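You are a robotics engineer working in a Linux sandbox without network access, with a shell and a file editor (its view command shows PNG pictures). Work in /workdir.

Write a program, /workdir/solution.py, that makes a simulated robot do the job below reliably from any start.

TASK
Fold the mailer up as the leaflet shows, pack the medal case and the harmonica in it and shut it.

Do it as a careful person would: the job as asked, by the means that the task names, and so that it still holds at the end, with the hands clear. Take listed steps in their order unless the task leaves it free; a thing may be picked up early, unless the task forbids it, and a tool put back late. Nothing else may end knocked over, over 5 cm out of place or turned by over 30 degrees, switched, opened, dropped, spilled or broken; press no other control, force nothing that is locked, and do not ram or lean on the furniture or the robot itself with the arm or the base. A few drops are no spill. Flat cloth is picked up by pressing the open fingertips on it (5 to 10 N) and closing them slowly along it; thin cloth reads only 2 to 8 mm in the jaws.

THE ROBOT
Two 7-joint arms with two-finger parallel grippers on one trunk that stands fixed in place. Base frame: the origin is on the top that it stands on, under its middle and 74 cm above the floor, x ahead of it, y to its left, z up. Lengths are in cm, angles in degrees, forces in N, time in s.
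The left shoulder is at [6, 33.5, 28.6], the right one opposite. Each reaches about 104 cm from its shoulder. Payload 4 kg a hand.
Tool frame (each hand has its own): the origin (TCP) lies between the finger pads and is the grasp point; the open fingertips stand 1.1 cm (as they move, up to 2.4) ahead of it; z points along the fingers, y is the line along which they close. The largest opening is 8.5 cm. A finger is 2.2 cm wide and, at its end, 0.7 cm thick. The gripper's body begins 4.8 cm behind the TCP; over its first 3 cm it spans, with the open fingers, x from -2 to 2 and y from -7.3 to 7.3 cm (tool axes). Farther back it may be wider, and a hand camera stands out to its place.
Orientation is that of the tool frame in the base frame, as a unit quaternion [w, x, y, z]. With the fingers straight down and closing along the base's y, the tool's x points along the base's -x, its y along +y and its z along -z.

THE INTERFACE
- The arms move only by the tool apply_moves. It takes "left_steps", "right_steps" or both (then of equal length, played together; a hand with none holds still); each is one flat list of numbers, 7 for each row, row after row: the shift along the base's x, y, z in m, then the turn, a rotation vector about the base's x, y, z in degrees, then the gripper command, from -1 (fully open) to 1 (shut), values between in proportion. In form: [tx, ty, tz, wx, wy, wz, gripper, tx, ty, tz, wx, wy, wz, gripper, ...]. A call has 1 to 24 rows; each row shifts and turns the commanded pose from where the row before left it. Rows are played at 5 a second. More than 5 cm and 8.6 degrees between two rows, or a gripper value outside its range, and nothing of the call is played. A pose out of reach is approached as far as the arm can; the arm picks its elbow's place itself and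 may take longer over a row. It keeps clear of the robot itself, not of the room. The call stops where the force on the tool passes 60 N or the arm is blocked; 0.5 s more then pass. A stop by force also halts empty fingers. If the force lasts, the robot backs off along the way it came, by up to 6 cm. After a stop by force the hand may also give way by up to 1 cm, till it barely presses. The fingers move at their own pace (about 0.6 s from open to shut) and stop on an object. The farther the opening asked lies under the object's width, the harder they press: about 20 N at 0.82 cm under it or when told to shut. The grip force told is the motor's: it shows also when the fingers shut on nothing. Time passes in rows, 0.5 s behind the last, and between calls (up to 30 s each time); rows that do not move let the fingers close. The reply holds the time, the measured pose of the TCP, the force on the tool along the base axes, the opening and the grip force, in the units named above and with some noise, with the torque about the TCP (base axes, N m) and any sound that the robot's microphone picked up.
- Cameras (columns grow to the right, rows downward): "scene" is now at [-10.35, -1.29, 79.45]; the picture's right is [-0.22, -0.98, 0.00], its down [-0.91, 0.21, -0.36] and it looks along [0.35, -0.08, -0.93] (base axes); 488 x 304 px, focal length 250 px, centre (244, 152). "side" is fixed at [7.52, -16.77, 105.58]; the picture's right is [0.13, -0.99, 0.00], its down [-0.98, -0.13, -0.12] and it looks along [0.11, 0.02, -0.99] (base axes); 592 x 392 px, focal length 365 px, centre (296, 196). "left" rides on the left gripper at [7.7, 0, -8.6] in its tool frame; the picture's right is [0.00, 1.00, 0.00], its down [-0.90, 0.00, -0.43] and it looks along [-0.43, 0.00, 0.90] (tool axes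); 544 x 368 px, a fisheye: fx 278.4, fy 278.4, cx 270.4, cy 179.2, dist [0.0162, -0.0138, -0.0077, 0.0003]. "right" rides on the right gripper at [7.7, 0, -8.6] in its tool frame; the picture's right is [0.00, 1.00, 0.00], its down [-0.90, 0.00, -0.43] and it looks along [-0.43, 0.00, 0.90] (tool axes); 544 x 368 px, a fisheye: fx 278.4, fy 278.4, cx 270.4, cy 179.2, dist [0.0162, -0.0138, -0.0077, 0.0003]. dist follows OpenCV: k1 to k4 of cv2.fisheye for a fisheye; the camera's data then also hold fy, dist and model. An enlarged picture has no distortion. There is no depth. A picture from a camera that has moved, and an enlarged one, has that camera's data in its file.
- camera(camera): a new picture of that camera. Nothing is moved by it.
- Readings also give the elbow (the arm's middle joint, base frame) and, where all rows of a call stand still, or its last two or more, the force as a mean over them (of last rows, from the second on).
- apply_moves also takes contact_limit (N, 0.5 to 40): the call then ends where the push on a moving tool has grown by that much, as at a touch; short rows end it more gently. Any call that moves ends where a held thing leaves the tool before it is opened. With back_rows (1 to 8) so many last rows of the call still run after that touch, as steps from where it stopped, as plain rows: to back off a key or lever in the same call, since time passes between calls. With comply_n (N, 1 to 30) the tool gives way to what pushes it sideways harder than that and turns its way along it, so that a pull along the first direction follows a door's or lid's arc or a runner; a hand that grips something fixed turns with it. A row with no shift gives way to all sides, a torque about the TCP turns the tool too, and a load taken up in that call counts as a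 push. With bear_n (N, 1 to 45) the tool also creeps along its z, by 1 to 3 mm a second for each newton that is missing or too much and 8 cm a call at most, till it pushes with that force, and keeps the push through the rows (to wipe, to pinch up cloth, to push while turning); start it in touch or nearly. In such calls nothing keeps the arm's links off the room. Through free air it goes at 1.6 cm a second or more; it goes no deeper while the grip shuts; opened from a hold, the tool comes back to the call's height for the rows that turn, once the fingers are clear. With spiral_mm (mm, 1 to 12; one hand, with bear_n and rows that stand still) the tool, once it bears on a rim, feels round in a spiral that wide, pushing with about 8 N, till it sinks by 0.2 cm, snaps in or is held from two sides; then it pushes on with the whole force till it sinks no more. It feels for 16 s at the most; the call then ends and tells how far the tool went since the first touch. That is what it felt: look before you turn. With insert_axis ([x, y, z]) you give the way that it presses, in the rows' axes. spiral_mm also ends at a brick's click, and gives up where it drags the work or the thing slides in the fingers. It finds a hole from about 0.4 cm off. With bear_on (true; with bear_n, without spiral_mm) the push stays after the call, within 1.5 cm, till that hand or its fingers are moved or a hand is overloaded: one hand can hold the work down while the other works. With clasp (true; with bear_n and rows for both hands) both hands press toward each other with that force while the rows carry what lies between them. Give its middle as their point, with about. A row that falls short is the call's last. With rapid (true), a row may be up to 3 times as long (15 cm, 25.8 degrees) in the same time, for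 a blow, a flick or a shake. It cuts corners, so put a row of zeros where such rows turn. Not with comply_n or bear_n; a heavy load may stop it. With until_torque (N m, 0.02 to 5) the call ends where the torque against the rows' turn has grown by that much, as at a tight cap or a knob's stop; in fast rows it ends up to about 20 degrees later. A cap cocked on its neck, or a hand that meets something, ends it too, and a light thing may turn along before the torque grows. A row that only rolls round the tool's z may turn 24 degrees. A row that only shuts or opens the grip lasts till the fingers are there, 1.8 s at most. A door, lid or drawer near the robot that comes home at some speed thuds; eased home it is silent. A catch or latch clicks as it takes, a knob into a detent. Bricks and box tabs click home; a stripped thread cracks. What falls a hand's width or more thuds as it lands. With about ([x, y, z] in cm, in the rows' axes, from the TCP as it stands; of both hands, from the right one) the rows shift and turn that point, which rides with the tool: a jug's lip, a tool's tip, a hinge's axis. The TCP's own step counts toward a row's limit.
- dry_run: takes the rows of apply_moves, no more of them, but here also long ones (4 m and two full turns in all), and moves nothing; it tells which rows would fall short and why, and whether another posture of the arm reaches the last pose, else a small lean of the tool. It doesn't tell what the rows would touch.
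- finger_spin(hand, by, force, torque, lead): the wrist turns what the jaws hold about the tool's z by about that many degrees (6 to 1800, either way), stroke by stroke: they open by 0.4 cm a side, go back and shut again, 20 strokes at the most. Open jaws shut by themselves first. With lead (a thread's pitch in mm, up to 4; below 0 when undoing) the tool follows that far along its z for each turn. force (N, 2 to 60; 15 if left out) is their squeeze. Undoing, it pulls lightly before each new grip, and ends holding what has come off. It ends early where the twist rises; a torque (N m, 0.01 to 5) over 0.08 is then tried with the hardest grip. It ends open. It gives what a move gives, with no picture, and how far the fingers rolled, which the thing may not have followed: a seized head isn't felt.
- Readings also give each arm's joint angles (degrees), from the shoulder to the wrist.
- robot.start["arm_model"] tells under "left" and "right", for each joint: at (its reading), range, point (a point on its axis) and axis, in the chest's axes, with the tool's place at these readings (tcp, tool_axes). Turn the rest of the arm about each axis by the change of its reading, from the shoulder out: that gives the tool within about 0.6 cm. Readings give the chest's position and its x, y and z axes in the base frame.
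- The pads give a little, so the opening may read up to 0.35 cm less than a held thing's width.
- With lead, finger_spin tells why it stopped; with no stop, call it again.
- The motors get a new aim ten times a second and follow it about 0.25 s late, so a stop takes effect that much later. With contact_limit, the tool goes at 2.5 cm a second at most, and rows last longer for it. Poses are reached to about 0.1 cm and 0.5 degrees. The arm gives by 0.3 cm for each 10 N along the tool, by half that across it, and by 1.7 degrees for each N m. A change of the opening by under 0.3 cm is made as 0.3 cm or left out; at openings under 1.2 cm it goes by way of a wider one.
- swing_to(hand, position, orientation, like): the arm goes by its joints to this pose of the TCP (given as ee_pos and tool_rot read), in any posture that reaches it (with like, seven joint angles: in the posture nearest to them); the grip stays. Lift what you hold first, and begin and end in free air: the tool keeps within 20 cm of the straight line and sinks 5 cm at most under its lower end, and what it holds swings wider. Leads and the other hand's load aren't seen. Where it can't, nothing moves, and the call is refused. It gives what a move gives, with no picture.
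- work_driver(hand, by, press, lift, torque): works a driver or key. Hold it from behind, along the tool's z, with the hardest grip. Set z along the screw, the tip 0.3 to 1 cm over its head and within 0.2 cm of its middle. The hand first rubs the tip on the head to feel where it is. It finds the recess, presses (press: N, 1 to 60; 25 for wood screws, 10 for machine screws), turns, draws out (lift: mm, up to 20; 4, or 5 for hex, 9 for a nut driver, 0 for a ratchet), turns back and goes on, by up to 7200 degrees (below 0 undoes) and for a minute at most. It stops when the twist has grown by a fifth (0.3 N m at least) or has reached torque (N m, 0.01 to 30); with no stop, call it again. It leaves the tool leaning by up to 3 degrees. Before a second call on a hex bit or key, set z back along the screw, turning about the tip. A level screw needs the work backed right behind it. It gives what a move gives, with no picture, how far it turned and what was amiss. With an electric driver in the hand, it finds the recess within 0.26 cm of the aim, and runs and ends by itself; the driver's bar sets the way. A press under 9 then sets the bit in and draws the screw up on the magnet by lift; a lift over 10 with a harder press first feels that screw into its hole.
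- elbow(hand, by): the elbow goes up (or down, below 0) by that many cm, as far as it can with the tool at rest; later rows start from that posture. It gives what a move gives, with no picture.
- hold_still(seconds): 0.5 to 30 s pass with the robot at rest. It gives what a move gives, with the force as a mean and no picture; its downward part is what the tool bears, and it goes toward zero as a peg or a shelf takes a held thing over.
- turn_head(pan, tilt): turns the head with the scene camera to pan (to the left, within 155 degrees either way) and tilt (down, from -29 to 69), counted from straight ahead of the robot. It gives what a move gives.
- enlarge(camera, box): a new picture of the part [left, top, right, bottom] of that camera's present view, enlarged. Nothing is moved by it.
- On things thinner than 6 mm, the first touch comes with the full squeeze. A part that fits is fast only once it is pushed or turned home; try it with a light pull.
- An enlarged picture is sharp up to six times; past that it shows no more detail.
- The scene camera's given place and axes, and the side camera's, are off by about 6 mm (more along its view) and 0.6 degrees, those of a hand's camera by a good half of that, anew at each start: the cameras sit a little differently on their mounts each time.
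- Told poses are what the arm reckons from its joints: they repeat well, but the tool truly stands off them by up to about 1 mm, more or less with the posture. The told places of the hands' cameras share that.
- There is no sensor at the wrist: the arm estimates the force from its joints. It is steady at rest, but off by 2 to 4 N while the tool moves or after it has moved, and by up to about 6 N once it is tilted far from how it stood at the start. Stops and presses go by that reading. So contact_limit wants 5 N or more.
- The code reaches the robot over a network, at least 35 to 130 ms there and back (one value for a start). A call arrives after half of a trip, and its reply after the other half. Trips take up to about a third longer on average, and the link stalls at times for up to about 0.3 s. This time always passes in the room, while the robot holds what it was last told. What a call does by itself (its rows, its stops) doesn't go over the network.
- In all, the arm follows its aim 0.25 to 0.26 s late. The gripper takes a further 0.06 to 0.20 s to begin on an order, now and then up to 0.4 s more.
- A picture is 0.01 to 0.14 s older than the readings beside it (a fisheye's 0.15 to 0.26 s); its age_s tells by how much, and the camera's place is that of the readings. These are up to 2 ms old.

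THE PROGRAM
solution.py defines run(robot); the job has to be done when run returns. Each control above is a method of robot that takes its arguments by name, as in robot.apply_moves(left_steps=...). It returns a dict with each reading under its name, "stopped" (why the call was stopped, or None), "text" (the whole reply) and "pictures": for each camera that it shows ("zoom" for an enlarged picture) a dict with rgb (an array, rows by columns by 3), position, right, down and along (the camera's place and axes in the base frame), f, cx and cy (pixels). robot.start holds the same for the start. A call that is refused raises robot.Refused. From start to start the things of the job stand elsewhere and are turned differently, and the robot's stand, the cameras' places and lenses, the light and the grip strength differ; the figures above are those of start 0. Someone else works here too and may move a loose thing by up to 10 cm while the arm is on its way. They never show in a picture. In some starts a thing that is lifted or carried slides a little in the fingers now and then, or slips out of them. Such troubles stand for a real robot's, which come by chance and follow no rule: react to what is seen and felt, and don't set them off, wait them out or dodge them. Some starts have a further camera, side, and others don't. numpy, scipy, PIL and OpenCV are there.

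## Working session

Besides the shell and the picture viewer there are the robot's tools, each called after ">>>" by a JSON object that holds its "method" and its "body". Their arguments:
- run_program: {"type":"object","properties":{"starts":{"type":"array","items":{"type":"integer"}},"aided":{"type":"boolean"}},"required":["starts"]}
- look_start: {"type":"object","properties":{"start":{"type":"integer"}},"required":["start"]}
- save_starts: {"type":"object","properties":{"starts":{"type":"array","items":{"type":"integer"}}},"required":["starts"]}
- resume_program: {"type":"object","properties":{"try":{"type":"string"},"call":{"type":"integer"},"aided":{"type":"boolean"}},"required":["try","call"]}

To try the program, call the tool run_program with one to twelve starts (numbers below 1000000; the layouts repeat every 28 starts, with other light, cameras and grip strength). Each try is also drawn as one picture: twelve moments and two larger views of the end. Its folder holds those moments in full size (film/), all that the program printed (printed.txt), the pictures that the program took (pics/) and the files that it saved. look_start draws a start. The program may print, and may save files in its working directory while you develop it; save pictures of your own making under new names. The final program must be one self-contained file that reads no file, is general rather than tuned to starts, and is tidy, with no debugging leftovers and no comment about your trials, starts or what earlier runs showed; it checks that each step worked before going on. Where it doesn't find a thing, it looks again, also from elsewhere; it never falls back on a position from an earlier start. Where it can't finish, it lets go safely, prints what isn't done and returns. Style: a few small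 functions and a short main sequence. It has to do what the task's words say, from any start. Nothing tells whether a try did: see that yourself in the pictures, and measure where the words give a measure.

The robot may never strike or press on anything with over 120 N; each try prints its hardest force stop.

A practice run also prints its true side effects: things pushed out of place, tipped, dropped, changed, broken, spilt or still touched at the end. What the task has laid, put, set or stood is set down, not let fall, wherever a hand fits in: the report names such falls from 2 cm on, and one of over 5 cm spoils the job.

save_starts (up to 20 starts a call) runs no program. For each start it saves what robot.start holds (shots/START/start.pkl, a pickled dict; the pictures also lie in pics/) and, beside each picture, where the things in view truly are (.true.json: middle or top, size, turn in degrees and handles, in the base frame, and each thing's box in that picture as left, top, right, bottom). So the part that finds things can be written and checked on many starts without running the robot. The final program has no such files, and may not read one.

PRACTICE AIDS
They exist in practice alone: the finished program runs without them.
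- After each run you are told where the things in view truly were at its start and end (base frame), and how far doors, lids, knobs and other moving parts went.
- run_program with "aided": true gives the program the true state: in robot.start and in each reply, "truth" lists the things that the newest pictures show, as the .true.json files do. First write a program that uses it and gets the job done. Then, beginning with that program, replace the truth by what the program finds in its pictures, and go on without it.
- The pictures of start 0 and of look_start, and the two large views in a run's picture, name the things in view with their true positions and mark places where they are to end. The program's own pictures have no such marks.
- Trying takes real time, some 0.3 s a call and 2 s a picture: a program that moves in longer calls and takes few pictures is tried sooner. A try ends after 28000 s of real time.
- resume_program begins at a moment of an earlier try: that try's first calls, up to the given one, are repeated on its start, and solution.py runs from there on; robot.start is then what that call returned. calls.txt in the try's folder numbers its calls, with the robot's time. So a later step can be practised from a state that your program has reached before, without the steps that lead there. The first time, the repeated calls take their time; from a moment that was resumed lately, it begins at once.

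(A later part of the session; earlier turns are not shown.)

```bash
cd /workdir; dev/final; wc -l solution.py; python3 -c "import ast;ast.parse(open('solution.py').read())"; cat solution.py | head -500
```

```text
1452 solution.py
"""Folds the mailer as its leaflet shows, packs the medal case and the harmonica, and shuts it.

Lengths are in cm and angles in degrees. In the mailer's frame, u points toward the lid and v to the left.
"""
import itertools

import cv2
import numpy as np
from scipy import ndimage
from scipy.spatial.distance import cdist
from scipy.spatial.transform import Rotation

SIDE = {"left": 1, "right": -1}
OTHER = {"left": "right", "right": "left"}
UP = np.array([0.0, 0.0, 1.0])
OPEN, OVER_LID = 8.5, 26
ASIDE_POSTURE = [-73, 8, 5, 99, 0, 73, 98]
HALF_U, WALL, LID, TUCK, LONG, CARD = 5.65, 6.27, 10.96, 5.66, 22.9, 0.3
SIZE = {"medal case": (8.8, 5.2, 1.9), "harmonica": (10.2, 2.7, 1.9)}


class Trouble(Exception):
    pass


def tries(failure, count=3):
    """For a loop that breaks off once its step has worked."""
    yield from range(count)
    raise Trouble(failure)


def vec(*a):
    return np.array(a, float)


def turned_by(*degrees):
    return cv2.Rodrigues(np.radians(vec(*degrees)))[0]


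def spin(deg):
    return turned_by(0, 0, deg)


def polar(r, deg):
    return r * np.cos(np.radians(deg)), r * np.sin(np.radians(deg))


def wrap(deg):
    return (deg + 180) % 360 - 180


def azimuth(way):
    return np.degrees(np.arctan2(way[1], way[0]))


def aim(camera, lean_x=0.0, lean_y=0.0):
    """Fingers down, the camera toward that azimuth, the wrist leaning toward x and y."""
    return turned_by(-lean_y, lean_x, 0) @ spin(camera) * (1, -1, -1)


def tips_ahead(gap):
    return 2.4 - 5.715 * (1 - np.sqrt(1 - ((max(gap, 0) / 2 - 0.62) / 5.715) ** 2))


def shoulder(hand):
    return vec(6, 33.5 * SIDE[hand], 28.6)


def bearing(hand, tip):
    return azimuth(tip - shoulder(hand))


def roll(hand, pose):
    """The camera's azimuth, counted from straight away from the shoulder; the wrist's range ends near 180."""
    tip, rot, _ = pose
    return wrap(azimuth((rot[0, 0] - rot[1, 1], rot[1, 0] + rot[0, 1])) - bearing(hand, tip))


def stretch(hand, tip, rot):
    return np.linalg.norm(tip - 33.0 * rot[:, 2] - shoulder(hand))


def easy(hand, tip, rot):
    """Whether the elbow need neither fold too tightly nor pass over the shoulder."""
    return stretch(hand, tip, rot) > 26.5 and stretch(hand, tip - 42 * UP, rot) > 37


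def unfolded(hand, pose, yaw=0.0, least=0):
    """The pose, tipped toward that azimuth just so far that the arm takes it easily."""
    tip, rot, gap = pose
    axis = np.cross(spin(yaw)[:, 0], rot[:, 2])
    for deg in range(least, 40):
        tipped = turned_by(*deg * axis / np.linalg.norm(axis)) @ rot
        if easy(hand, tip, tipped):
            break
    return tip + UP * 1.1 * abs(tipped[2, 0]), tipped, gap


def raised(pose, by):
    return pose[0] + by * UP, *pose[1:]


class Frame:
    """A place on the table; side -1 mirrors it, so that one path serves both hands."""

    def __init__(self, x, y, yaw, side=1):
        self.x, self.y, self.yaw, self.side = float(x), float(y), float(yaw), side

    def of(self, hand):
        return Frame(self.x, self.y, self.yaw, SIDE[hand])

    def at(self, u, v, z=0.0):
        return vec(self.x, self.y, 0) + spin(self.yaw) @ vec(u, v * self.side, z)

    def beyond(self, u, v, turn=0.0):
        return Frame(*self.at(u, v)[:2], wrap(self.yaw + turn * self.side), self.side)

    def pose(self, u, v, z, camera, lean_u=0.0, lean_v=0.0, gap=0.0):
        return self.at(u, v, z), spin(self.yaw) @ aim(camera * self.side, lean_u, lean_v * self.side), gap

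    def near(self, other, cm, deg=180):
        return np.hypot(self.x - other.x, self.y - other.y) < cm and abs(wrap(self.yaw - other.yaw)) <= deg


def aside(hand, camera=-20, x=14):
    return Frame(0, 0, 0).of(hand).pose(x, 68, 22, camera)


def chain(a, b, radius, count=9):
    """Balls in a row, each as its middle and its radius."""
    return [(*middle, radius) for middle in np.linspace(a, b, count)]


def trunk_balls():
    balls = chain((0, 0, 0), (0, 0, 11), 5.2) + chain((-4, 0, 12), (-4, 0, 60), 3.5, 16)
    for hand in SIDE:
        balls += chain(shoulder(hand) * (1, 1, 0), shoulder(hand), 4.8) + [(*shoulder(hand), 8.5)]
    return balls


def hand_balls(pose, laden=False):
    """Balls that cover the hand and what it carries; the first is the wrist."""
    tip, rot, gap = pose
    pairs = [(0, gap / 2 + 0.3, 2.2, 1.2), (0, gap / 2 + 1.5, 5, 1.8), (0, 5.2, 8.7, 2.1), (5, 2.5, 19, 2.4)]
    singles = [(0, 0, 33, 4.6), (0, 0, 25, 4.6), (0, 0, 17, 4.3), (0, 0, 10, 3.8), (7.5, 0, 12.4, 2.6), (-3.2, 0, 12.4, 2.6)]
    balls = np.array(singles + pairs + [(x, -y, back, r) for x, y, back, r in pairs] + chain((-4, 0, 0.5), (4, 0, 0.5), 1.9, 3 * laden))
    return np.column_stack([tip + balls[:, :3] * (1, 1, -1) @ rot.T, balls[:, 3]])


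def clearance(hand, pose, obstacles, laden=False):
    """How far the hand and the forearm stay from the table and from these balls."""
    balls = hand_balls(pose, laden)
    wrist = balls[0, :3] + 15 * UP
    balls = np.vstack([balls, chain(wrist, 0.4 * wrist + 0.6 * (shoulder(hand) + 15 * UP), 5, 4)])
    gaps = cdist(balls[:, :3], obstacles[:, :3]) - balls[:, 3:] - obstacles[:, 3]
    return min(gaps.min(), (balls[:, 2] - balls[:, 3])[balls[:, 3] > 2].min())


def crowding(hand, pose, obstacles, laden):
    """Grows as the hand nears an obstacle or passes under its own shoulder."""
    under = 12 - np.linalg.norm((pose[0] - shoulder(hand))[:2])
    return max(0, 2 - clearance(hand, pose, obstacles, laden)) ** 2 + max(0, under) / 10


def corner(hand, pose, rolled=0.0):
    """The pose as seven numbers that can be blended: place, roll (the one nearest to rolled), lean toward x and y, and opening."""
    back = -pose[1][:, 2]
    lean = polar(np.degrees(np.arccos(min(back[2], 1))), azimuth(back))
    return vec(*pose[0], rolled + wrap(roll(hand, pose) - rolled), *lean, pose[2])


def way_through(hand, *corners):
    """Short steps through free air, each tipped away from the shoulder where it must be."""
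    poses = []
    for a, b in zip(corners, corners[1:]):
        count = int(max(np.linalg.norm((b - a)[:3]) / 4, np.linalg.norm((b - a)[3:6]) / 7.5)) + 1
        poses += [(c[:3], aim(bearing(hand, c[:3]) + c[3], c[4], c[5]), c[6]) for c in np.linspace(a, b, count + 1)[1:]]
    return [p if easy(hand, *p[:2]) else unfolded(hand, p, bearing(hand, p[0])) for p in poses]


def route(hand, start, rolled, goal, height, slant, bend):
    """Legs that lead up to that height (along the fingers, with slant), round the arm's base and the post, and down."""
    def with_top(pose, about):
        tip, rot, gap = pose
        foot = corner(hand, pose, about)
        return foot, corner(hand, (tip + max(height - tip[2], 0) * (-rot[:, 2] if slant else UP), rot, gap), foot[3])

    (begin, first), (end, last) = with_top(start, rolled), with_top(goal, 0)
    low, high = sorted((float(first[1]), float(last[1])))
    bends = [(bend[0], bend[1] * SIDE[hand])] * (low < 36 * SIDE[hand] < high) + [(min(bend[0], 23), 0)] * (low < -8 and high > 8)
    bends = sorted(bends, key=lambda place: abs(place[1] - first[1])) or [(first + last)[:2] / 2]
    rolls = np.linspace(first[3], last[3], len(bends) + 2)[1:]
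    middles = [vec(*place, height if len(bends) > 1 else min(first[2], last[2]), turn, 0, 0, last[6]) for place, turn in zip(bends, rolls)]
    legs = [way_through(hand, begin, first, middles[0])] + [way_through(hand, a, b) for a, b in zip(middles, middles[1:])]
    return legs + [way_through(hand, middles[-1], last, end)[:-1] + [goal]]


class Arms:
    """Moves the hands along lists of poses: (middle of the fingertips, orientation, opening)."""

    def __init__(self, robot):
        self.robot, self.now = robot, robot.start
        self.gap = {h: robot.start[h + "_finger_gap"] for h in SIDE}
        self.sent, self.heard = {}, ""
        self.scenery, self.dead_ends, self.room = [], [], 30

    def call(self, name, **args):
        reply = getattr(self.robot, name)(**args)
        if "left_ee_pos" in reply:
            self.now = reply
        self.heard += reply["text"]
        return reply

    def tcp(self, hand):
        w, x, y, z = self.now[hand + "_tool_rot"]
        return vec(*self.now[hand + "_ee_pos"]), Rotation.from_quat([x, y, z, w]).as_matrix()

    def pose(self, hand, shift=(0, 0, 0), gap=None):
        place, rot = self.tcp(hand)
        gap = self.gap[hand] if gap is None else gap
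        return place + tips_ahead(gap) * rot[:, 2] + shift, rot, gap

    def below(self, hand):
        return Frame(*self.pose(hand)[0][:2], 0)

    def opening(self, hand):
        return self.now[hand + "_finger_gap"]

    def laden(self, hand):
        return self.opening(hand) > max(1.5, self.gap[hand] + 0.6)

    def balls(self, hand):
        own, elbow = hand_balls(self.pose(hand, gap=self.opening(hand))), self.now[hand + "_elbow"]
        return [*own, *chain(own[0, :3], elbow, 5), *chain(elbow, shoulder(hand), 6)]

    def obstacles(self, hand):
        return np.array(trunk_balls() + self.balls(OTHER[hand]) + self.scenery)

    def rows(self, paths, step, turn, go_on):
        last = {h: self.sent[h] if go_on and h in self.sent else self.tcp(h) for h in paths}
        gaps, rows = dict(self.gap), {h: [] for h in paths}
        for poses in zip(*paths.values()):
            legs = {}
            for hand, (tip, rot, gap) in zip(paths, poses):
                place = tip - tips_ahead(gap) * rot[:, 2]
                legs[hand] = (place - last[hand][0], Rotation.from_matrix(rot @ last[hand][1].T).as_rotvec(degrees=True), gap)
                last[hand] = place, rot
            n = int(max(max(np.linalg.norm(d) / step, np.linalg.norm(w) / turn) for d, w, _ in legs.values())) + 1
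            for hand, (d, w, gap) in legs.items():
                grips = np.clip(1 - 2 * np.linspace(gaps[hand], gap, n + 1)[1:] / OPEN, -1, 1)
                rows[hand] += [[*d / n / 100, *w / n, g] for g in grips]
                gaps[hand] = gap
        return rows, last

    def move(self, paths, step=3.5, turn=8.0, go_on=False, **options):
        """True if the whole way was gone. With go_on it starts from the last aim, not from where the hand was pushed."""
        rows, last = self.rows(paths, step, turn, go_on)
        self.sent = {}
        for first in range(0, len(next(iter(rows.values()))), 24):
            part = {h: r[first:first + 24] for h, r in rows.items()}
            reply = self.call("apply_moves", **{h + "_steps": np.ravel(r).tolist() for h, r in part.items()}, **options)
            self.gap.update({h: OPEN * (1 - r[-1][6]) / 2 for h, r in part.items()})
            if reply["stopped"] or "out of reach" in reply["text"]:
                return False
        if "bear_n" not in options:
            self.sent = last
        return True

    def go(self, hand, *poses, **options):
        return self.move({hand: poses}, **options)

    def insist(self, hand, *poses, go_on=True, **options):
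        """Go on where card that slides between the pads is taken for a lost thing."""
        for _ in range(5):
            done = self.go(hand, *poses, go_on=go_on, **options)
            if "left the tool" not in str(self.now["stopped"]):
                break
        return done

    def wait(self, seconds):
        self.call("hold_still", seconds=seconds)

    def press(self, hand, force):
        self.go(hand, *[self.pose(hand)] * 6, bear_n=force, bear_on=True)

    def glide(self, hand, *poses):
        way = way_through(hand, *[corner(hand, p) for p in (self.pose(hand), *poses)])
        return self.go(hand, *way[:-1], poses[-1], step=4.8, turn=8.5)

    def best_route(self, hand, pose, height):
        """The least crowded of the routes that cross at that height or higher."""
        obstacles, laden, best = self.obstacles(hand), self.laden(hand), (np.inf, None)
        rolled = -SIDE[hand] * self.now[hand + "_joint angles"][6]
        bends = (min(24, self.room - 3) if laden else 24, 38), (29, 38), (25, 25)
        for rank, (higher, slant, bend) in enumerate(itertools.product((0, 6, 13, 24), (False, True), bends)):
            if rank / 10 < best[0]:
                legs = route(hand, self.pose(hand), rolled, pose, height + higher, slant, bend)
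                cost = rank / 10 + sum(crowding(hand, p, obstacles, laden) for leg in legs for p in leg)
                best = min(best, (cost, legs), key=lambda choice: choice[0])
        return best[1]

    def can_reach(self, hand, pose):
        if any(np.linalg.norm(corner(hand, pose) - tried) < 15 for tried in self.dead_ends):
            return False
        way = [p for leg in self.best_route(hand, raised(pose, 4), 9) for p in leg]
        rows, _ = self.rows({hand: way[::-len(way) // 22][::-1] + [pose]}, 400, 720, False)
        return "would fall short: row" not in self.call("dry_run", **{hand + "_steps": np.ravel(rows[hand]).tolist()})["text"]

    def reach(self, hand, pose, height):
        """Go to the pose through free air, higher up if that fails; False if the hand has lost its load."""
        laden = self.laden(hand)
        for attempt in tries(f"the way of the {hand} hand is blocked", 4):
            if attempt:
                self.call("elbow", hand=hand, by=40)
            if attempt == 3 and not laden and self.pose(hand)[0][2] > 15:
                self.swing_aside(hand)
            legs = self.best_route(hand, pose, height + 7 * min(attempt, 2))
            for leg in legs:
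                if not self.go(hand, *leg, step=4.8, turn=8.5) or leg is legs[-1]:
                    break
                self.call("elbow", hand=hand, by=40)
            if laden:
                self.wait(0.5)
            if laden > self.laden(hand) or np.linalg.norm(self.pose(hand)[0] - pose[0]) < 1.2:
                return laden <= self.laden(hand)

    def swing_aside(self, hand):
        tip, rot, _ = raised(aside(hand), 16)
        x, y, z, w = Rotation.from_matrix(rot).as_quat()
        self.sent = {}
        for _ in tries(f"the {hand} arm cannot swing aside", 5):
            try:
                return self.call("swing_to", hand=hand, position=tip.tolist(), orientation=[w, x, y, z], like=ASIDE_POSTURE)
            except self.robot.Refused:
                self.turn_toward(hand, tip)

    def turn_toward(self, hand, place):
        """Turn the arm about its shoulder, by 30 degrees at most, and bring the hand to a middling reach."""
        tip, rot, gap = self.pose(hand)
        turn = np.clip(wrap(bearing(hand, place) - bearing(hand, tip)), -30, 30)
        goal = shoulder(hand) * (1, 1, 0) + vec(*polar(40, bearing(hand, tip) + turn), 38)
        self.go(hand, (goal, spin(turn) @ rot, gap))
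        self.sent = {}

    def lift(self, hand, by=1.5):
        self.insist(hand, self.pose(hand, by * UP), go_on=False)

    def rest(self, hand, height=12):
        self.reach(hand, (*aside(hand)[:2], self.gap[hand]), height)

    def hold(self, hand, pose, height, force=30):
        self.reach(hand, raised(pose, 0.5), height)
        self.press(hand, force)


def mirrored(half):
    return [*half, *[(u, -v) for u, v in half[::-1]]]


def blank():
    """Each panel's parent, crease (a point on it and the way that the panel lies from it) and outline, all laid flat."""
    panels = {
        "floor": (None, (0, 0), (1, 0), mirrored([(-5.65, 9.33), (5.65, 9.33)])),
        "front": ("floor", (-5.65, 0), (-1, 0), mirrored([(-5.65, 9), (-11.92, 9)])),
        "back": ("floor", (5.65, 0), (1, 0), mirrored([(5.65, 9), (11.93, 9)])),
        "lid": ("back", (11.93, 0), (1, 0), mirrored([(11.93, 8.3), (22.89, 8.3)])),
        "tuck": ("lid", (22.89, 0), (1, 0), mirrored([(22.89, 7.7), (26.8, 7.5), (27.95, 6.95), (28.5, 5.7)])),
    }
    ear = [(6, 9), (6, 14.1), (10.2, 14.1), (11.6, 11.7), (11.6, 9)]
    sides = {
        "front ear": ("front", 9, [(-u, v) for u, v in ear]),
        "back ear": ("back", 9, ear),
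        "outer": ("floor", 9.33, [(-5.65, 9.33), (-5.65, 15.63), (5.65, 15.63), (5.65, 9.33)]),
        "top": ("outer", 15.63, [(-5.5, 15.63), (-5.5, 16.31), (5.5, 16.31), (5.5, 15.63)]),
        "inner": ("top", 16.31, [(-5.35, 16.31), (-4.95, 22.3), (4.95, 22.3), (5.35, 16.31)]),
        "wing": ("lid", 8.2, [(12, 8.2), (12.7, 10.1), (14.2, 11.8), (16.8, 13.45), (20.2, 13.45), (22.1, 8.2)]),
    }
    for side, sign in SIDE.items():
        for name, (parent, crease, outline) in sides.items():
            parent = parent if parent in panels else f"{side} {parent}"
            panels[f"{side} {name}"] = parent, (0, sign * crease), (0, sign), [(u, sign * v) for u, v in outline]
    return panels


PANELS = blank()
RIMS = {"front": [1], "tuck": [3], **{f"{side} {end} ear": [2, 3] for side in SIDE for end in ("front", "back")}}


def folded(box, angles):
    """The corners and the normal of every panel in the base frame, with the creases at these angles."""
    placed, panels = {None: (spin(box.yaw), box.at(0, 0, CARD / 2))}, {}
    for name, (parent, point, way, outline) in PANELS.items():
        turn = turned_by(*angles.get(name, 0) * vec(way[1], -way[0], 0))
        rot, place = placed[parent]
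        rot, place = placed[name] = rot @ turn, place + rot @ (vec(*point, 0) - turn @ vec(*point, 0))
        panels[name] = np.array(outline) @ rot[:, :2].T + place, rot[:, 2]
    return panels


def mailer_balls(state):
    """Small balls along the edges of the mailer's panels and across them."""
    balls = []
    for corners, _ in folded(frame_of(state), state).values():
        if corners[:, 2].max() > 1:
            balls += [ball for a, b in itertools.combinations(corners, 2) for ball in chain(a, b, 0.3, int(np.linalg.norm(a - b) / 2.5) + 2)]
    return balls


AXES = "right", "down", "along"


def project(picture, points):
    """The columns and rows of these points in a plain or a fisheye picture."""
    x, y, z = ((points - picture["position"]) @ picture[axis] for axis in AXES)
    aslant = np.hypot(x, y) + 1e-9
    angle = np.minimum(np.arctan2(aslant, z), 1.5)
    if picture.get("model") == "fisheye":
        spread = angle * np.polyval([*picture["dist"][::-1], 1], angle ** 2) / aslant
    else:
        spread = np.tan(angle) / aslant
    columns = picture["cx"] - 0.5 + picture["f"] * spread * x
    rows = picture["cy"] - 0.5 + picture.get("fy", picture["f"]) * spread * y
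    return columns.astype(np.float32), rows.astype(np.float32)


def shadow(camera, points):
    """Where the camera sees these points against the table."""
    return camera[:2] + (points[:, :2] - camera[:2]) / np.maximum(1 - points[:, 2:] / camera[2], 0.3)


def ramp(value, low, high):
    return np.clip((value - low) / (high - low), 0, 1).astype(np.float32)


class Plan:
    """A picture redrawn as it falls on the table's plane, with its colours told against the table's own."""

    def __init__(self, picture, xs, ys, cell):
        self.camera, self.corner, self.cell = picture["position"], vec(xs[0], ys[0]), cell
        self.x, self.y = np.meshgrid(np.arange(*xs, cell), np.arange(*ys, cell), indexing="ij")
        points = np.dstack([self.x, self.y, 0 * self.x])
        rgb = cv2.remap(picture["rgb"], *project(picture, points), cv2.INTER_LINEAR)
        rays = (points - self.camera) / np.linalg.norm(points - self.camera, axis=2, keepdims=True)
        self.hidden = np.zeros(self.x.shape, bool)
        for *middle, radius in picture["robot"]:
            way = middle - self.camera
            if way @ way > (radius + 3.5) ** 2:
                self.hidden |= rays @ way > np.sqrt(way @ way - (radius + 0.6) ** 2)
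        self.outside = ~rgb.any(axis=2)
        self.seen = ~self.outside & ~self.hidden
        r, g, b = np.log(rgb + 4.0).transpose(2, 0, 1)
        self.grain = self.blur(abs(g - self.blur(g, 2.5)), 2.5)
        tone, lit = np.dstack([r - g, b - g, g]), self.seen & (g > 4) & (self.x < 36)
        lit[0, 0] = True
        smooth = tone[lit & (self.grain <= np.median(self.grain[lit]))]
        table = np.percentile(smooth, 15, axis=0, method="lower")
        for _ in range(3):
            table = np.percentile(smooth[abs(smooth[:, 1] - table[1]) < 0.04], 50, axis=0, method="lower")
        tone[(rgb[..., 0] > 250) & (table[2] > np.log(215))] = table
        self.red, self.blue, self.light = (tone - table).transpose(2, 0, 1)

    def blur(self, values, width):
        return cv2.blur(values * 1.0, [int(width / self.cell) | 1] * 2)

    def tidy(self, values, how, width=1.0):
        return cv2.morphologyEx(values, how, np.ones([int(width / self.cell) | 1] * 2))

    def table(self):
        """The smooth stretches of the table's colour that reach to the robot's foot."""
        plain = self.seen & (self.grain < 0.035) & (np.hypot(self.blur(self.red, 1.5), self.blur(self.blue, 1.5)) < 0.035)
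        parts, _ = ndimage.label(self.tidy(plain * 1.0, cv2.MORPH_OPEN, 2))
        return (parts > 0) & np.isin(parts, parts[(abs(self.x - 7) < 11) & (abs(self.y) < 40)])

    def card(self):
        """The votes for blue faces and for cut edges, which show as thin lines; what the faces enclose counts as hidden."""
        blueness = self.blue - self.red
        amount, sure = np.exp(self.light) * (np.exp(self.blue) - np.exp(self.red)), blueness > 0.6
        share = ramp(amount * self.blur(sure, 1) / (self.blur(amount * sure, 1) + 1e-6), 0.1, 0.9)
        lines, solid = self.tidy(blueness, cv2.MORPH_BLACKHAT), self.tidy(sure * 1.0, cv2.MORPH_CLOSE) > 0
        self.seen &= solid | ~ndimage.binary_fill_holes(solid | self.hidden)
        faces = self.votes(np.maximum(share, self.blur(sure, 1) > 0.99))
        return np.dstack([faces, self.seen * (2 * ramp(lines, 0.1, 0.5) - 0.2)]).astype(np.float32)

    def item(self, name, by_edges):
        """The votes for the case's dark red or the harmonica's wood and metal; or, as metal may mirror the table, for what lies between edges."""
        reddish, warm = ramp(self.red, 0.08, 0.3), ramp(self.blue, -0.03, -0.15)
        if by_edges:
            slope = np.hypot(*np.gradient(self.blur(self.light, 0.3), self.cell))
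            clear = self.blur((self.blue - self.red > 0.5) | ~self.seen, 1) == 0
            share = self.tidy(ramp(slope, 0.4, 0.8) * clear, cv2.MORPH_CLOSE, SIZE[name][1] + 0.7)
        elif name == "medal case":
            share = reddish * (1 - warm) * ramp(self.red, 0.85, 0.65)
        else:
            metal = np.maximum(ramp(self.blue, 0.03, 0.1), ramp(self.light, -0.9, -1.2)) * ramp(self.blue - self.red, 0.6, 0.4) * (1 - reddish)
            share = np.maximum(self.tidy(metal, cv2.MORPH_OPEN), reddish * warm * ramp(self.light, -0.2, -0.4))
        return self.votes(self.tidy(share, cv2.MORPH_CLOSE))[..., None] * (0.6 if by_edges else 1)

    def votes(self, share):
        """1 for, -1 against, and next to nothing where the place is hidden."""
        return np.where(self.seen, 2 * share - 1, -0.02).astype(np.float32)
```

```bash
cd /workdir; sed -n 500,1000p solution.py
```

```text
        return np.where(self.seen, 2 * share - 1, -0.02).astype(np.float32)

    def paint(self, shapes):
        """A mask of these convex shapes, where the camera sees them."""
        mask = np.zeros(self.x.shape, np.uint8)
        for corners in shapes:
            sixteenths = np.round(16 * (shadow(self.camera, corners) - self.corner)[:, ::-1] / self.cell).astype(np.int32)
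            cv2.fillConvexPoly(mask, cv2.convexHull(sixteenths), 250, cv2.LINE_AA, 4)
        return cv2.erode(mask, None) / np.float32(250)


def frame_of(state):
    return Frame(state["x"], state["y"], wrap(state["yaw"]))


def mailer_mask(plan, state):
    """Where the mailer's blue faces should be seen, and where the cut edges of what stands up."""
    box, faces, rims = frame_of(state), [], []
    for name, (corners, normal) in folded(box, state).items():
        corners = box.at(0, 0) + (corners - box.at(0, 0)) * state["size"]
        half = normal * np.sign(normal @ (plan.camera - corners[0])) * CARD / 2
        faces.append(corners + half)
        if name in RIMS and abs(normal[2]) < 0.7 and state.get(name.split()[0] + " outer", 0) < 45 and state.get("lid", 0) < 45:
            rims += [np.vstack([corners[i:i + 2] + 1.3 * half, corners[i:i + 2] - 1.3 * half]) for i in RIMS[name]]
    return np.dstack([plan.paint(faces), plan.paint(rims)])


def search(plan, votes, mask_of, state, yaws):
    """The best of all places in the plan at these turns, with its score."""
    best = -np.inf, state
    for yaw in yaws:
        mask = mask_of(plan, {**state, "yaw": yaw})
        left, top, width, height = cv2.boundingRect(mask.any(axis=2).astype(np.uint8))
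        room = cv2.copyMakeBorder(votes, *[20] * 4, cv2.BORDER_CONSTANT, value=-0.2)
        _, score, _, (column, row) = cv2.minMaxLoc(cv2.matchTemplate(room, mask[top:top + height, left:left + width], cv2.TM_CCORR))
        if score > best[0]:
            best = score, {**state, "x": state["x"] + (row - 20 - top) * plan.cell, "y": state["y"] + (column - 20 - left) * plan.cell, "yaw": yaw}
    return best


def climb(score, state, moves):
    """Try one change after the other, in ever smaller steps, while the score grows."""
    best = score(state)
    for size in (1, 0.5, 0.25, 0.12, 0.06):
        for _ in range(8):
            before = best
            for move, sign in itertools.product(moves, (1, -1)):
                trial = {**state, **{name: state[name] + sign * size * by for name, by in move.items()}}
                if (value := score(trial)) > best:
                    best, state = value, trial
            if best == before:
                break
    return state


def window(camera, state, margin, creases=()):
    """The bounds in x and in y within which the camera sees the mailer, whatever the angles of these creases."""
    states = [state] + [{**state, name: angle} for name in creases for angle in np.linspace(*creases[name], 3)]
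    spots = shadow(camera, np.vstack([corners for s in states for corners, _ in folded(frame_of(s), s).values()]))
    return np.column_stack([spots.min(axis=0) - margin, spots.max(axis=0) + margin])


def fit_mailer(picture, state, spread, creases=(), size=False):
    """The mailer's place, and each crease's angle within its range, that explain the picture best; and how well they do."""
    rough = Plan(picture, *window(picture["position"], state, 22), 0.5)
    faces = (rough.card() - np.float32(0.2) * rough.outside[..., None]) * np.float32((1, 0))
    for turns in np.arange(-spread, spread + 1, 3), (-3, -1.5, 0, 1.5, 3):
        _, state = search(rough, faces, mailer_mask, state, np.add(turns, state["yaw"]))
    plan = Plan(picture, *window(picture["position"], state, 4, creases), 0.1)
    votes, moves = plan.card(), [{"x": 0.6}, {"y": 0.6}, {"yaw": 2}] + [{"size": 0.01}] * size
    tied = [{"x": 0.6, "front": -5.5, "back": 1.6}, {"back": 3, "lid": -4.2}]

    def score(trial):
        return np.vdot(votes, mailer_mask(plan, trial))

    for _ in range(2):
        state = climb(score, state, moves)
        for name in creases:
            state = max(({**state, name: angle} for angle in np.arange(*creases[name], 3)), key=score)
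    state = climb(score, state, moves + [{name: 3} for name in creases] + [move for move in tied if {*move} <= {*creases, "x"}])
    mask = mailer_mask(plan, state)[..., 0] * plan.seen
    return state, np.vdot(votes[..., 0], mask) / (mask.sum() + 1)


def item_mask(plan, state):
    """The item's outline counts for it, and a band round it against it."""
    def block(margin):
        length, width, height = SIZE[state["name"]]
        corners = itertools.product((-length / 2 - margin, length / 2 + margin), (-width / 2 - margin, width / 2 + margin), (0.2, height - 0.2))
        return plan.paint([np.array([frame_of(state).at(u, v, z + state["z"]) for u, v, z in corners])])

    inside, band = block(-0.1), block(1.6) - block(-0.1)
    return (inside / (inside.sum() + 1) - band / (band.sum() + 1))[..., None] / 2


def fit_item(picture, state, by_edges):
    """The item's place near this one, and a score that is 1 for a plain sight of it."""
    plan = Plan(picture, state["x"] + vec(-14, 14), state["y"] + vec(-14, 14), 0.12)
    votes = plan.item(state["name"], by_edges)

    def score(trial):
        return np.vdot(votes, item_mask(plan, trial))

    state = climb(score, state, [{"x": 1}, {"y": 1}, {"yaw": 8}])
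    mask = item_mask(plan, state)
    return frame_of(state), 2 * min(np.vdot(votes, mask.clip(0, 1)), np.vdot(votes, mask.clip(-1, 0)))


def sightings(picture, name, xs, ys, count, z=0.0, by_edges=False):
    """The likeliest few places for the item within these bounds, each with its score."""
    rough, middle = Plan(picture, xs, ys, 0.4), {"name": name, "x": np.mean(xs), "y": np.mean(ys), "z": z}
    votes = rough.item(name, by_edges)
    for _ in range(count):
        _, state = search(rough, votes, item_mask, middle, range(0, 180, 10))
        votes[item_mask(rough, state) > 0] = -1
        yield fit_item(picture, state, by_edges)


def hiding(arms):
    """Balls over all of the robot that can stand in a camera's way."""
    bases = [ball for hand in SIDE for ball in chain(shoulder(hand) * (1, 1, 0), shoulder(hand), 4.7)]
    return arms.balls("left") + arms.balls("right") + bases + chain((0, 0, 0), (0, 0, 11), 4.7) + chain((2.5, 0, 15), (-13, 0, 62), 3.1)


def camera_error(picture, seen, box):
    """How far the camera stands off its told place (in its own axes) and is turned, if the mailer seen so lies at box."""
    turn = wrap(box.yaw - seen["yaw"])
    place = box.at(0, 0) + spin(turn) @ (picture["position"] - frame_of(seen).at(0, 0)) / seen["size"]
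    return vec(*[(place - picture["position"]) @ picture[axis] for axis in AXES], turn)


class Eye:
    """Keeps what the cameras have shown of the table, the mailer and the two items."""

    def __init__(self, arms):
        self.arms, self.places, self.stands = arms, {}, []
        self.errors = {camera: np.zeros(4) for camera in ("scene", *SIDE)}
        self.mailer = {"x": 15.0, "y": 0.0, "yaw": 0.0, "size": 1.0}

    def picture(self, camera, bounds=None):
        """A new picture, enlarged on these bounds if any, with the camera's error taken out as far as it is known."""
        if camera in SIDE:
            self.arms.wait(0.5)
        if bounds is None:
            picture = self.arms.call("camera", camera=camera)["pictures"][camera]
        else:
            spots = np.column_stack(project(self.wide, np.array(list(itertools.product(*bounds, [0])))))
            box = np.clip([spots.min(axis=0), spots.max(axis=0)], 0, self.wide["rgb"].shape[1::-1]).astype(int)
            picture = self.arms.call("enlarge", camera=camera, box=box.ravel().tolist())["pictures"]["zoom"]
        *offset, turn = self.errors[camera]
        place = picture["position"] + sum(by * picture[axis] for by, axis in zip(offset, AXES))
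        return {**picture, **{axis: spin(turn) @ picture[axis] for axis in AXES}, "position": place, "robot": hiding(self.arms)}

    def look_round(self, x=14):
        """Pictures by the head, and by each hand both ways from beside its arm's base."""
        pictures = [self.picture("scene")]
        for camera, hand in itertools.product((160, -20), SIDE):
            self.arms.glide(hand, aside(hand, camera, x))
            pictures.append(self.picture(hand))
        return pictures + [self.picture("scene")]

    def survey(self):
        self.arms.call("turn_head", pan=0, tilt=69)
        pictures = self.look_round()
        self.wide = pictures[0]
        self.mailer, _ = fit_mailer(self.wide, self.mailer, 180)
        plans = [Plan(picture, (-40, 70), (-80, 80), 0.5) for picture in pictures]
        self.map, table = plans[0], np.any([plan.table() for plan in plans], axis=0)
        self.bare = ndimage.distance_transform_edt(table) * self.map.cell
        unknown = self.map.hidden & ~np.any([plan.seen for plan in plans], axis=0)
        free = table | unknown | (mailer_mask(self.map, self.mailer)[..., 0] > 0.5)
        self.arms.room, behind = (self.free_room(free, way) for way in (1, -1))
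        crowded = (table & (self.map.x > self.arms.room + 5)).sum() * self.map.cell ** 2 > 50
        x = self.arms.room + 1 if crowded else behind - 1
        self.stands = [ball for z in range(2, 27, 3) for ball in chain((x, -70, z), (x, 50, z), 1, 41)]
        for name in SIZE:
            self.find(name, pictures)
        return self.box()

    def free_room(self, free, way):
        """The x up to which the table is free ahead (1) or behind (-1)."""
        lane, ahead = abs(self.map.y[0] + 12) < 28, way * (self.map.x - 8)
        blocked = ndimage.binary_opening(~free, np.ones((int(14 / self.map.cell), 1))) & (ahead > 0)
        return 8 + way * (np.median(np.where(blocked, ahead, np.inf).min(axis=0)[lane & blocked.any(axis=0)]) + 1)

    def is_bare(self, place, radius):
        return self.bare[tuple(((place.at(0, 0)[:2] - self.map.corner) / self.map.cell).astype(int))] > radius

    def expect(self, state):
        self.mailer.update(state)
        self.arms.scenery = self.stands + mailer_balls(self.mailer)

    def box(self, guess=None, creases=None):
        """Look at the mailer, and measure the walls and the lid that stand and these creases, each within its range."""
        self.mailer.update({"x": guess.x, "y": guess.y, "yaw": guess.yaw} if guess else {})
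        creases = {**{name: self.mailer[name] + vec(-9, 10) for name in ("front", "back", "lid") if name in self.mailer}, **(creases or {})}
        for attempt in tries("the mailer is not seen", 5):
            before, lost = frame_of(self.mailer), attempt == 2
            picture = self.picture("scene", None if lost else window(self.wide["position"], self.mailer, 4, creases))
            state, match = fit_mailer(picture, self.mailer, 180 if lost else 30, creases)
            if match > 0.45:
                self.expect(state)
                if frame_of(state).near(before, 2.5, 6):
                    return frame_of(state)

    def angle(self, crease, low=-15, high=120):
        self.box(creases={crease: (low, high)})
        return self.mailer[crease]

    def lid_is_down(self, box):
        """Seen from the side, as the head looks too steeply down to tell."""
        self.arms.glide("left", raised(half_level(box), 12))
        state, _ = fit_mailer(self.picture("left"), self.mailer, 9, {"lid": (0, 96), "tuck": (30, 100)})
        self.arms.glide("left", aside("left"))
        return state["lid"] > 83

    def calibrate(self):
        """Each hand looks at the flat blank from two opposite rolls, whose errors cancel; that sets all cameras right."""
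        for _ in tries("the mailer does not lie still"):
            before, views = self.box(), []
            for hand in SIDE:
                tip = vec(max(before.x, 20), np.clip(before.y, -10, 10), 18)
                for turn in (90 * SIDE[hand], -90 * SIDE[hand]):
                    self.arms.reach(hand, (tip, aim(bearing(hand, tip) + turn), 0), 18)
                    views.append((hand, self.picture(hand)))
                self.arms.rest(hand, 18)
            views.append(("scene", self.picture("scene", window(self.wide["position"], self.mailer, 4))))
            fits = [fit_mailer(picture, self.mailer, 6, size=True)[0] for _, picture in views]
            if frame_of(fits[-1]).near(before, 0.6, 1.5):
                break
        middles = [p["position"] + (frame_of(s).at(0, 0) - p["position"]) / s["size"] for (_, p), s in zip(views[:-1], fits)]
        box = Frame(*np.mean(middles, axis=0)[:2], before.yaw + np.mean([wrap(s["yaw"] - before.yaw) for s in fits]))
        self.arms.room += box.x - before.x
        for camera in self.errors:
            self.errors[camera] += np.mean([camera_error(p, s, box) for (name, p), s in zip(views, fits) if name == camera], axis=0)
        return self.box(box)

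    def find(self, name, pictures=None):
        """Search the whole table for the item, and again from other places and farther out if it is not seen."""
        for attempt in tries(f"the {name} is not seen"):
            pictures = pictures or self.look_round((14, 24, 2)[attempt])
            fits = [fit for p in pictures for fit in sightings(p, name, (-12, 38 + 4 * attempt), (-76, 76), 3)]
            found, match = max(fits, key=lambda fit: fit[1] - max(abs(fit[0].x - 13) - 18, 0) / 25)
            if match > 0.28:
                self.places[name] = found
            if match > 0.28 or name in self.places and self.sees(name, "scene", self.places[name], 13):
                return
            pictures = None

    def sees(self, name, camera, place, reach=16, z=0.0):
        """Whether that camera shows the item about that place; if so, its place is noted."""
        bounds = place.x + vec(-reach, reach), place.y + vec(-reach, reach)
        picture = self.picture(camera, bounds if camera == "scene" else None)
        fits = [fit for by_edges in (False, True) for fit in sightings(picture, name, *bounds, 1, z, by_edges)]
        found, match = max(fits, key=lambda fit: fit[1])
        if match > 0.15:
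            self.places[name] = found
        return match > 0.15


GRIP_HEIGHT = {"medal case": 0.3, "harmonica": 0.6}
PACKING_GRIPS = {"medal case": [(0, 0, (lean, 0)) for lean in (12, 16, 8, 20)], "harmonica": [(0, 0, (lean, 0)) for lean in range(-12, 29, 4)]}
ANY_GRIP = list(itertools.product((0, -2.5, 2.5), (0, -12, 12), itertools.product(range(-48, 37, 4), (0, -10, 10, -20, 20))))
SQUEEZE = -1.8


def grip_pose(item, place, lean, spare=3.0, lift=0.0):
    """Across the item, with the camera toward the place's u and the hand leaning toward u and v."""
    gap = SIZE[item][1] + spare
    return place.pose(0, 0, GRIP_HEIGHT[item] + vec(1.1, gap / 2) @ abs(np.sin(np.radians(lean))) + lift, 0, *lean, gap)


def room_for(hand, pose, obstacles):
    """The hand's clearance there and a little higher; below 0 if the arm cannot take the pose."""
    if not easy(hand, *pose[:2]) or stretch(hand, *raised(pose, 15)[:2]) > 69 or abs(roll(hand, pose)) > 150:
        return -1
    return min(clearance(hand, raised(pose, by), obstacles) for by in (0, 4))


def grips(item, place, ways, obstacles, least=1.6):
    """Hand, place turned the way that its camera is to look, and lean, of all grips that fit; the best first."""
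    merits = {}
    for hand, turn, (along, skew, lean) in itertools.product(SIDE, (0, 180), ways):
        turned = place.beyond(along, 0, turn + skew)
        room = room_for(hand, grip_pose(item, turned, lean), obstacles[hand])
        if room > least:
            askew = abs(lean[0]) / 40 + abs(lean[1]) * SIZE[item][1] / 45 + abs(skew) / 12 + abs(along) / 5
            merits[hand, turned, lean] = min(room, 3) - askew - abs(place.y - 33 * SIDE[hand]) / 200
    return sorted(merits, key=merits.get, reverse=True)


def pick_up(arms, eye, item, hand, place, lean):
    """Whether the item has been lifted; it may lie elsewhere by now, or be missed."""
    before = eye.places[item]
    try:
        arms.reach(hand, grip_pose(item, place, lean, lift=4), 9)
    except Trouble:
        arms.dead_ends.append(corner(hand, grip_pose(item, place, lean)))
        return False
    if not eye.sees(item, hand, before):
        return False
    found = eye.places[item]
    turn = wrap(2 * (found.yaw - before.yaw)) / 2
    place = Frame(*(found.at(0, 0) + spin(turn) @ (place.at(0, 0) - before.at(0, 0)))[:2], place.yaw + turn)
    roomy = room_for(hand, grip_pose(item, place, lean), arms.obstacles(hand)) >= 0
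    if not found.near(before, 3.5 if roomy else 1.2) or abs(turn) > 20:
        return False
    arms.go(hand, *[grip_pose(item, place, lean, lift=z) for z in (4, 2.5)], step=2)
    if arms.go(hand, grip_pose(item, place, lean), step=0.5, contact_limit=12):
        arms.go(hand, *[grip_pose(item, place, lean, SQUEEZE)] * 4, step=0.3, go_on=True)
    arms.go(hand, arms.pose(hand, 3 * UP), step=1)
    return arms.laden(hand)


def set_down(arms, hand, item, place, lean, height=0.0, spare=1.6):
    arms.go(hand, grip_pose(item, place, lean, SQUEEZE, height + 2), step=1)
    arms.go(hand, grip_pose(item, place, lean, SQUEEZE, height - 0.1), step=0.3, contact_limit=7)
    arms.go(hand, *[arms.pose(hand, gap=SIZE[item][1] + spare)] * 4)


def in_the_way(place, turned, margin=0):
    """Whether the blank will sweep over the place; it needs more room where it has to be turned round."""
    ends = place.at(-4.5, 0), place.at(4.5, 0)
    return any(-35 - margin < y < 32 + margin or turned and y > 0 and np.hypot(x - 22, y) < 39 + margin for x, y, _ in ends)


def within_reach(arms, item, choices):
    return (grip for grip in choices if arms.can_reach(grip[0], grip_pose(item, *grip[1:])))


def parking_plan(arms, eye, item, turned, obstacles):
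    """A grip, and a bare spot out of the way where that grip can leave the item so that it is easy to pack later."""
    place, other = eye.places[item], next(eye.places[name] for name in SIZE if name != item)
    spots = [Frame(x, y, 0) for x in range(4, 29, 2) for y in range(-66, 67, 2)]
    spots = [p.beyond(0, 0, yaw) for p in spots if eye.is_bare(p, 6.5) and not p.near(other, 14) for yaw in range(0, 360, 30)]
    spots = sorted((p for p in spots if not in_the_way(p, turned, 2)), key=lambda p: np.hypot(p.x - 24, p.y) + abs(p.y - place.y) / 2)
    for hand, way, lean in within_reach(arms, item, grips(item, place, ANY_GRIP, obstacles, 0.7)):
        for spot in spots:
            pose = grip_pose(item, spot, lean)
            if room_for(hand, pose, obstacles[hand]) > 1.8 and grips(item, spot, PACKING_GRIPS[item], obstacles, 2)[2:] and arms.can_reach(hand, pose):
                return (hand, way, lean), spot
    raise Trouble(f"there is no way to put the {item} aside")


def packing_grip(arms, eye, item, turned=False):
    """Put the item aside, if need be, till it lies out of the way and fit to be packed; the grip for that."""
    for _ in tries(f"the {item} is not put aside", 8):
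        obstacles = {hand: arms.obstacles(hand) for hand in SIDE}
        if "left outer" in eye.mailer or not in_the_way(eye.places[item], turned):
            for grip in within_reach(arms, item, grips(item, eye.places[item], PACKING_GRIPS[item], obstacles)):
                return grip
        (hand, way, lean), spot = parking_plan(arms, eye, item, turned, obstacles)
        if pick_up(arms, eye, item, hand, way, lean):
            if arms.reach(hand, grip_pose(item, spot, lean, SQUEEZE, 3), 4):
                set_down(arms, hand, item, spot, lean)
                arms.go(hand, grip_pose(item, spot, lean, lift=4), step=1)
            eye.places[item] = arms.below(hand)
        seen = eye.sees(item, hand, eye.places[item])
        arms.rest(hand, 9)
        if not seen:
            eye.find(item)


def packed_place(item, hand, box, lean):
    """Place, lean, height and spare opening: the case on the floor, and the harmonica across it, as no hand fits beside it."""
    if item == "medal case":
        return box.beyond(0.3, 0, 180), (12, 0), CARD, 1.6
    return box.beyond(-1.9, 0, -90 * SIDE[hand]), lean, CARD + SIZE["medal case"][2], 0.9


def bring_over(arms, eye, item, hand, lean):
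    """Carry the item beside the box, look at that once more, and go over it; False if the item is lost on the way."""
    def way(box):
        place, tilt, *_ = packed_place(item, hand, box, lean)
        return by_the_front(box, grip_pose(item, place, tilt, SQUEEZE), 0)

    tip, rot, gap = way(eye.box())[0]
    beside = tip + (2, 22 * SIDE[hand], -4)
    if arms.reach(hand, unfolded(hand, (beside, rot, gap), bearing(hand, beside)), 4):
        front, above = way(eye.box())
        return arms.reach(hand, front, 10.6) and arms.go(hand, above, step=2.5)


def lower_into(arms, eye, item, hand, lean):
    """See how the item sits in the fingers, and set it down in the box; the height of what it lies on."""
    over = bring_over(arms, eye, item, hand, lean)
    box, eye.places[item] = frame_of(eye.mailer), arms.below(hand)
    place, lean, height, spare = packed_place(item, hand, box, lean)
    if over and arms.laden(hand):
        if eye.sees(item, hand, place, 9, 7.3) and (seen := eye.places[item]).near(place, 3):
            place = Frame(2 * place.x - seen.x, 2 * place.y - seen.y, place.yaw)
        set_down(arms, hand, item, place, lean, height, spare)
    leave(arms, hand, box, 0)
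    return height


def put_in(arms, eye, item):
    for _ in tries(f"the {item} is not packed", 8):
        hand, way, lean = packing_grip(arms, eye, item)
        height = 0
        if pick_up(arms, eye, item, hand, way, lean):
            height = lower_into(arms, eye, item, hand, lean)
        else:
            arms.rest(hand, 9)
        if not eye.sees(item, "scene", eye.box(), 12, height):
            eye.find(item)
        if eye.places[item].near(eye.box(), 6):
            return


def blend(a, b, count=12):
    return [Frame(a.x + k * (b.x - a.x), a.y + k * (b.y - a.y), a.yaw + k * wrap(b.yaw - a.yaw), a.side) for k in np.linspace(0, 1, count)]


def by_finger(pose, other_toward):
    """The pose that puts one finger's tip, not the middle, at the place; the other finger lies toward that point."""
    tip, rot, gap = pose
    return tip + np.sign(rot[:, 1] @ (other_toward - tip)) * gap / 2 * rot[:, 1], rot, gap


def drag(arms, hand, poses):
    """Press the open fingertips on the card and slide it over the table; it follows only in part."""
    arms.hold(hand, poses[0], 12, 22)
    arms.go(hand, *poses[1:], step=1.2, bear_n=22)
    arms.lift(hand)


def flap_pose(hand, box, u=0, gap=OPEN):
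    pose = box.of(hand).pose(u, 19.5, CARD, 90, gap=gap)
    return pose if easy(hand, *pose[:2]) else unfolded(hand, pose, box.yaw - 90 * SIDE[hand])


def drag_poses(hand, way, lid_up):
    """Where to press while the blank goes that way, clear of the post and of what stands up."""
    if not lid_up:
        ahead = max(14.5 - min(f.x for f in way), 0)
        return [Frame(f.x + ahead, f.y, 0).of(hand).pose(0, 0, CARD, -90, gap=OPEN) for f in way]
    if way[0].x < 6:
        return [flap_pose(hand, f, -1, 7) for f in way]
    return [Frame(f.x + max(7 - way[0].x, -3), f.y - 4.5, 0).pose(0, 0, CARD, -160, gap=OPEN) for f in way]


def hold_flap(arms, hand, box):
    arms.hold(hand, flap_pose(hand, box), 9, 38)


def hold_middle(arms, hand, box):
    arms.hold(hand, own_side(box).pose(2.5 if abs(box.yaw) > 90 else 1, -6.5, CARD, 30, gap=OPEN), 12, 38)


def let_go(arms, hand, box, outward=0):
    arms.insist(hand, arms.pose(hand, 1.5 * UP), arms.pose(hand, (0, outward * SIDE[hand], 2)), go_on=False)
    arms.rest(hand)


def behind_lid(box, deg, r, lag=0.0, camera=0, lean=0):
    out, up = polar(r, deg)
    return box.pose(HALF_U + out + 1.1, 0, up - lag, camera, lean)


def rising(top):
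    """The angles through which a pad drags a flat flap's edge up: slowly at first, so that it grips."""
    return 0, 0, 0, 0, 1, 2, 4, 6, *range(9, top + 1, 3)


def hold_lid(arms, hand, box):
    arms.hold(hand, box.pose(15.5, 1, CARD, 180, gap=OPEN), 9, 38)


def prise_tuck(arms, box):
    """Drag the flat tuck's edge up; it then stays far enough off the table for a finger to catch it from below."""
    crease = box.beyond(LONG - TUCK, -4)
    arms.reach("right", behind_lid(crease, 0, TUCK + 0.8), 12)
    arms.go("right", *[behind_lid(crease, a, TUCK - 0.9) for a in rising(48)], step=0.6, go_on=True)
    arms.go("right", *[behind_lid(crease, a, TUCK + 0.8) for a in (48, 25, 0)], step=1, go_on=True)


def lift_lid(arms, box, start):
    """Take the lid over by the tuck's edge as far as the post allows; it stays up at less than half of that."""
    top = np.interp(HALF_U + box.at(0, 0) @ spin(box.yaw)[:, 0], (2, 5.3, 16), (40, 88, 120))
    f, first = box.beyond(0, -1.5), max(start, 3.4)
    way = [behind_lid(f, a, LONG - 0.75, 1.3, 180, np.interp(a, (60, 110), (0, 18))) for a in (first, *np.linspace(first, top, 26))]
    arms.reach("right", behind_lid(f, first, LONG + 1, 1.3, 180), 12 if start < 5 else 24)
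    arms.go("right", *way[:10], step=0.8, go_on=True)
    arms.go("right", *way[10:], step=1.6, go_on=True)
    arms.wait(8)
    arms.go("right", *way[:11:-1], raised(way[12], 6), step=3.5, go_on=True)
    arms.rest("right", 24)


def own_side(box):
    """The box's frame with v toward the right of the table."""
    return Frame(box.x, box.y, box.yaw, -1 if abs(box.yaw) < 90 else 1)


def handle_pose(f, gap=0.0):
    return f.pose(-HALF_U, 5.5, 2.9, -90, gap=gap)


def at_front_wall(f, deg, r, lag=0.0, lean=-6.0, gap=4.0):
    """The outer pad's tip on the front wall, which stands at deg, so far from its crease."""
```

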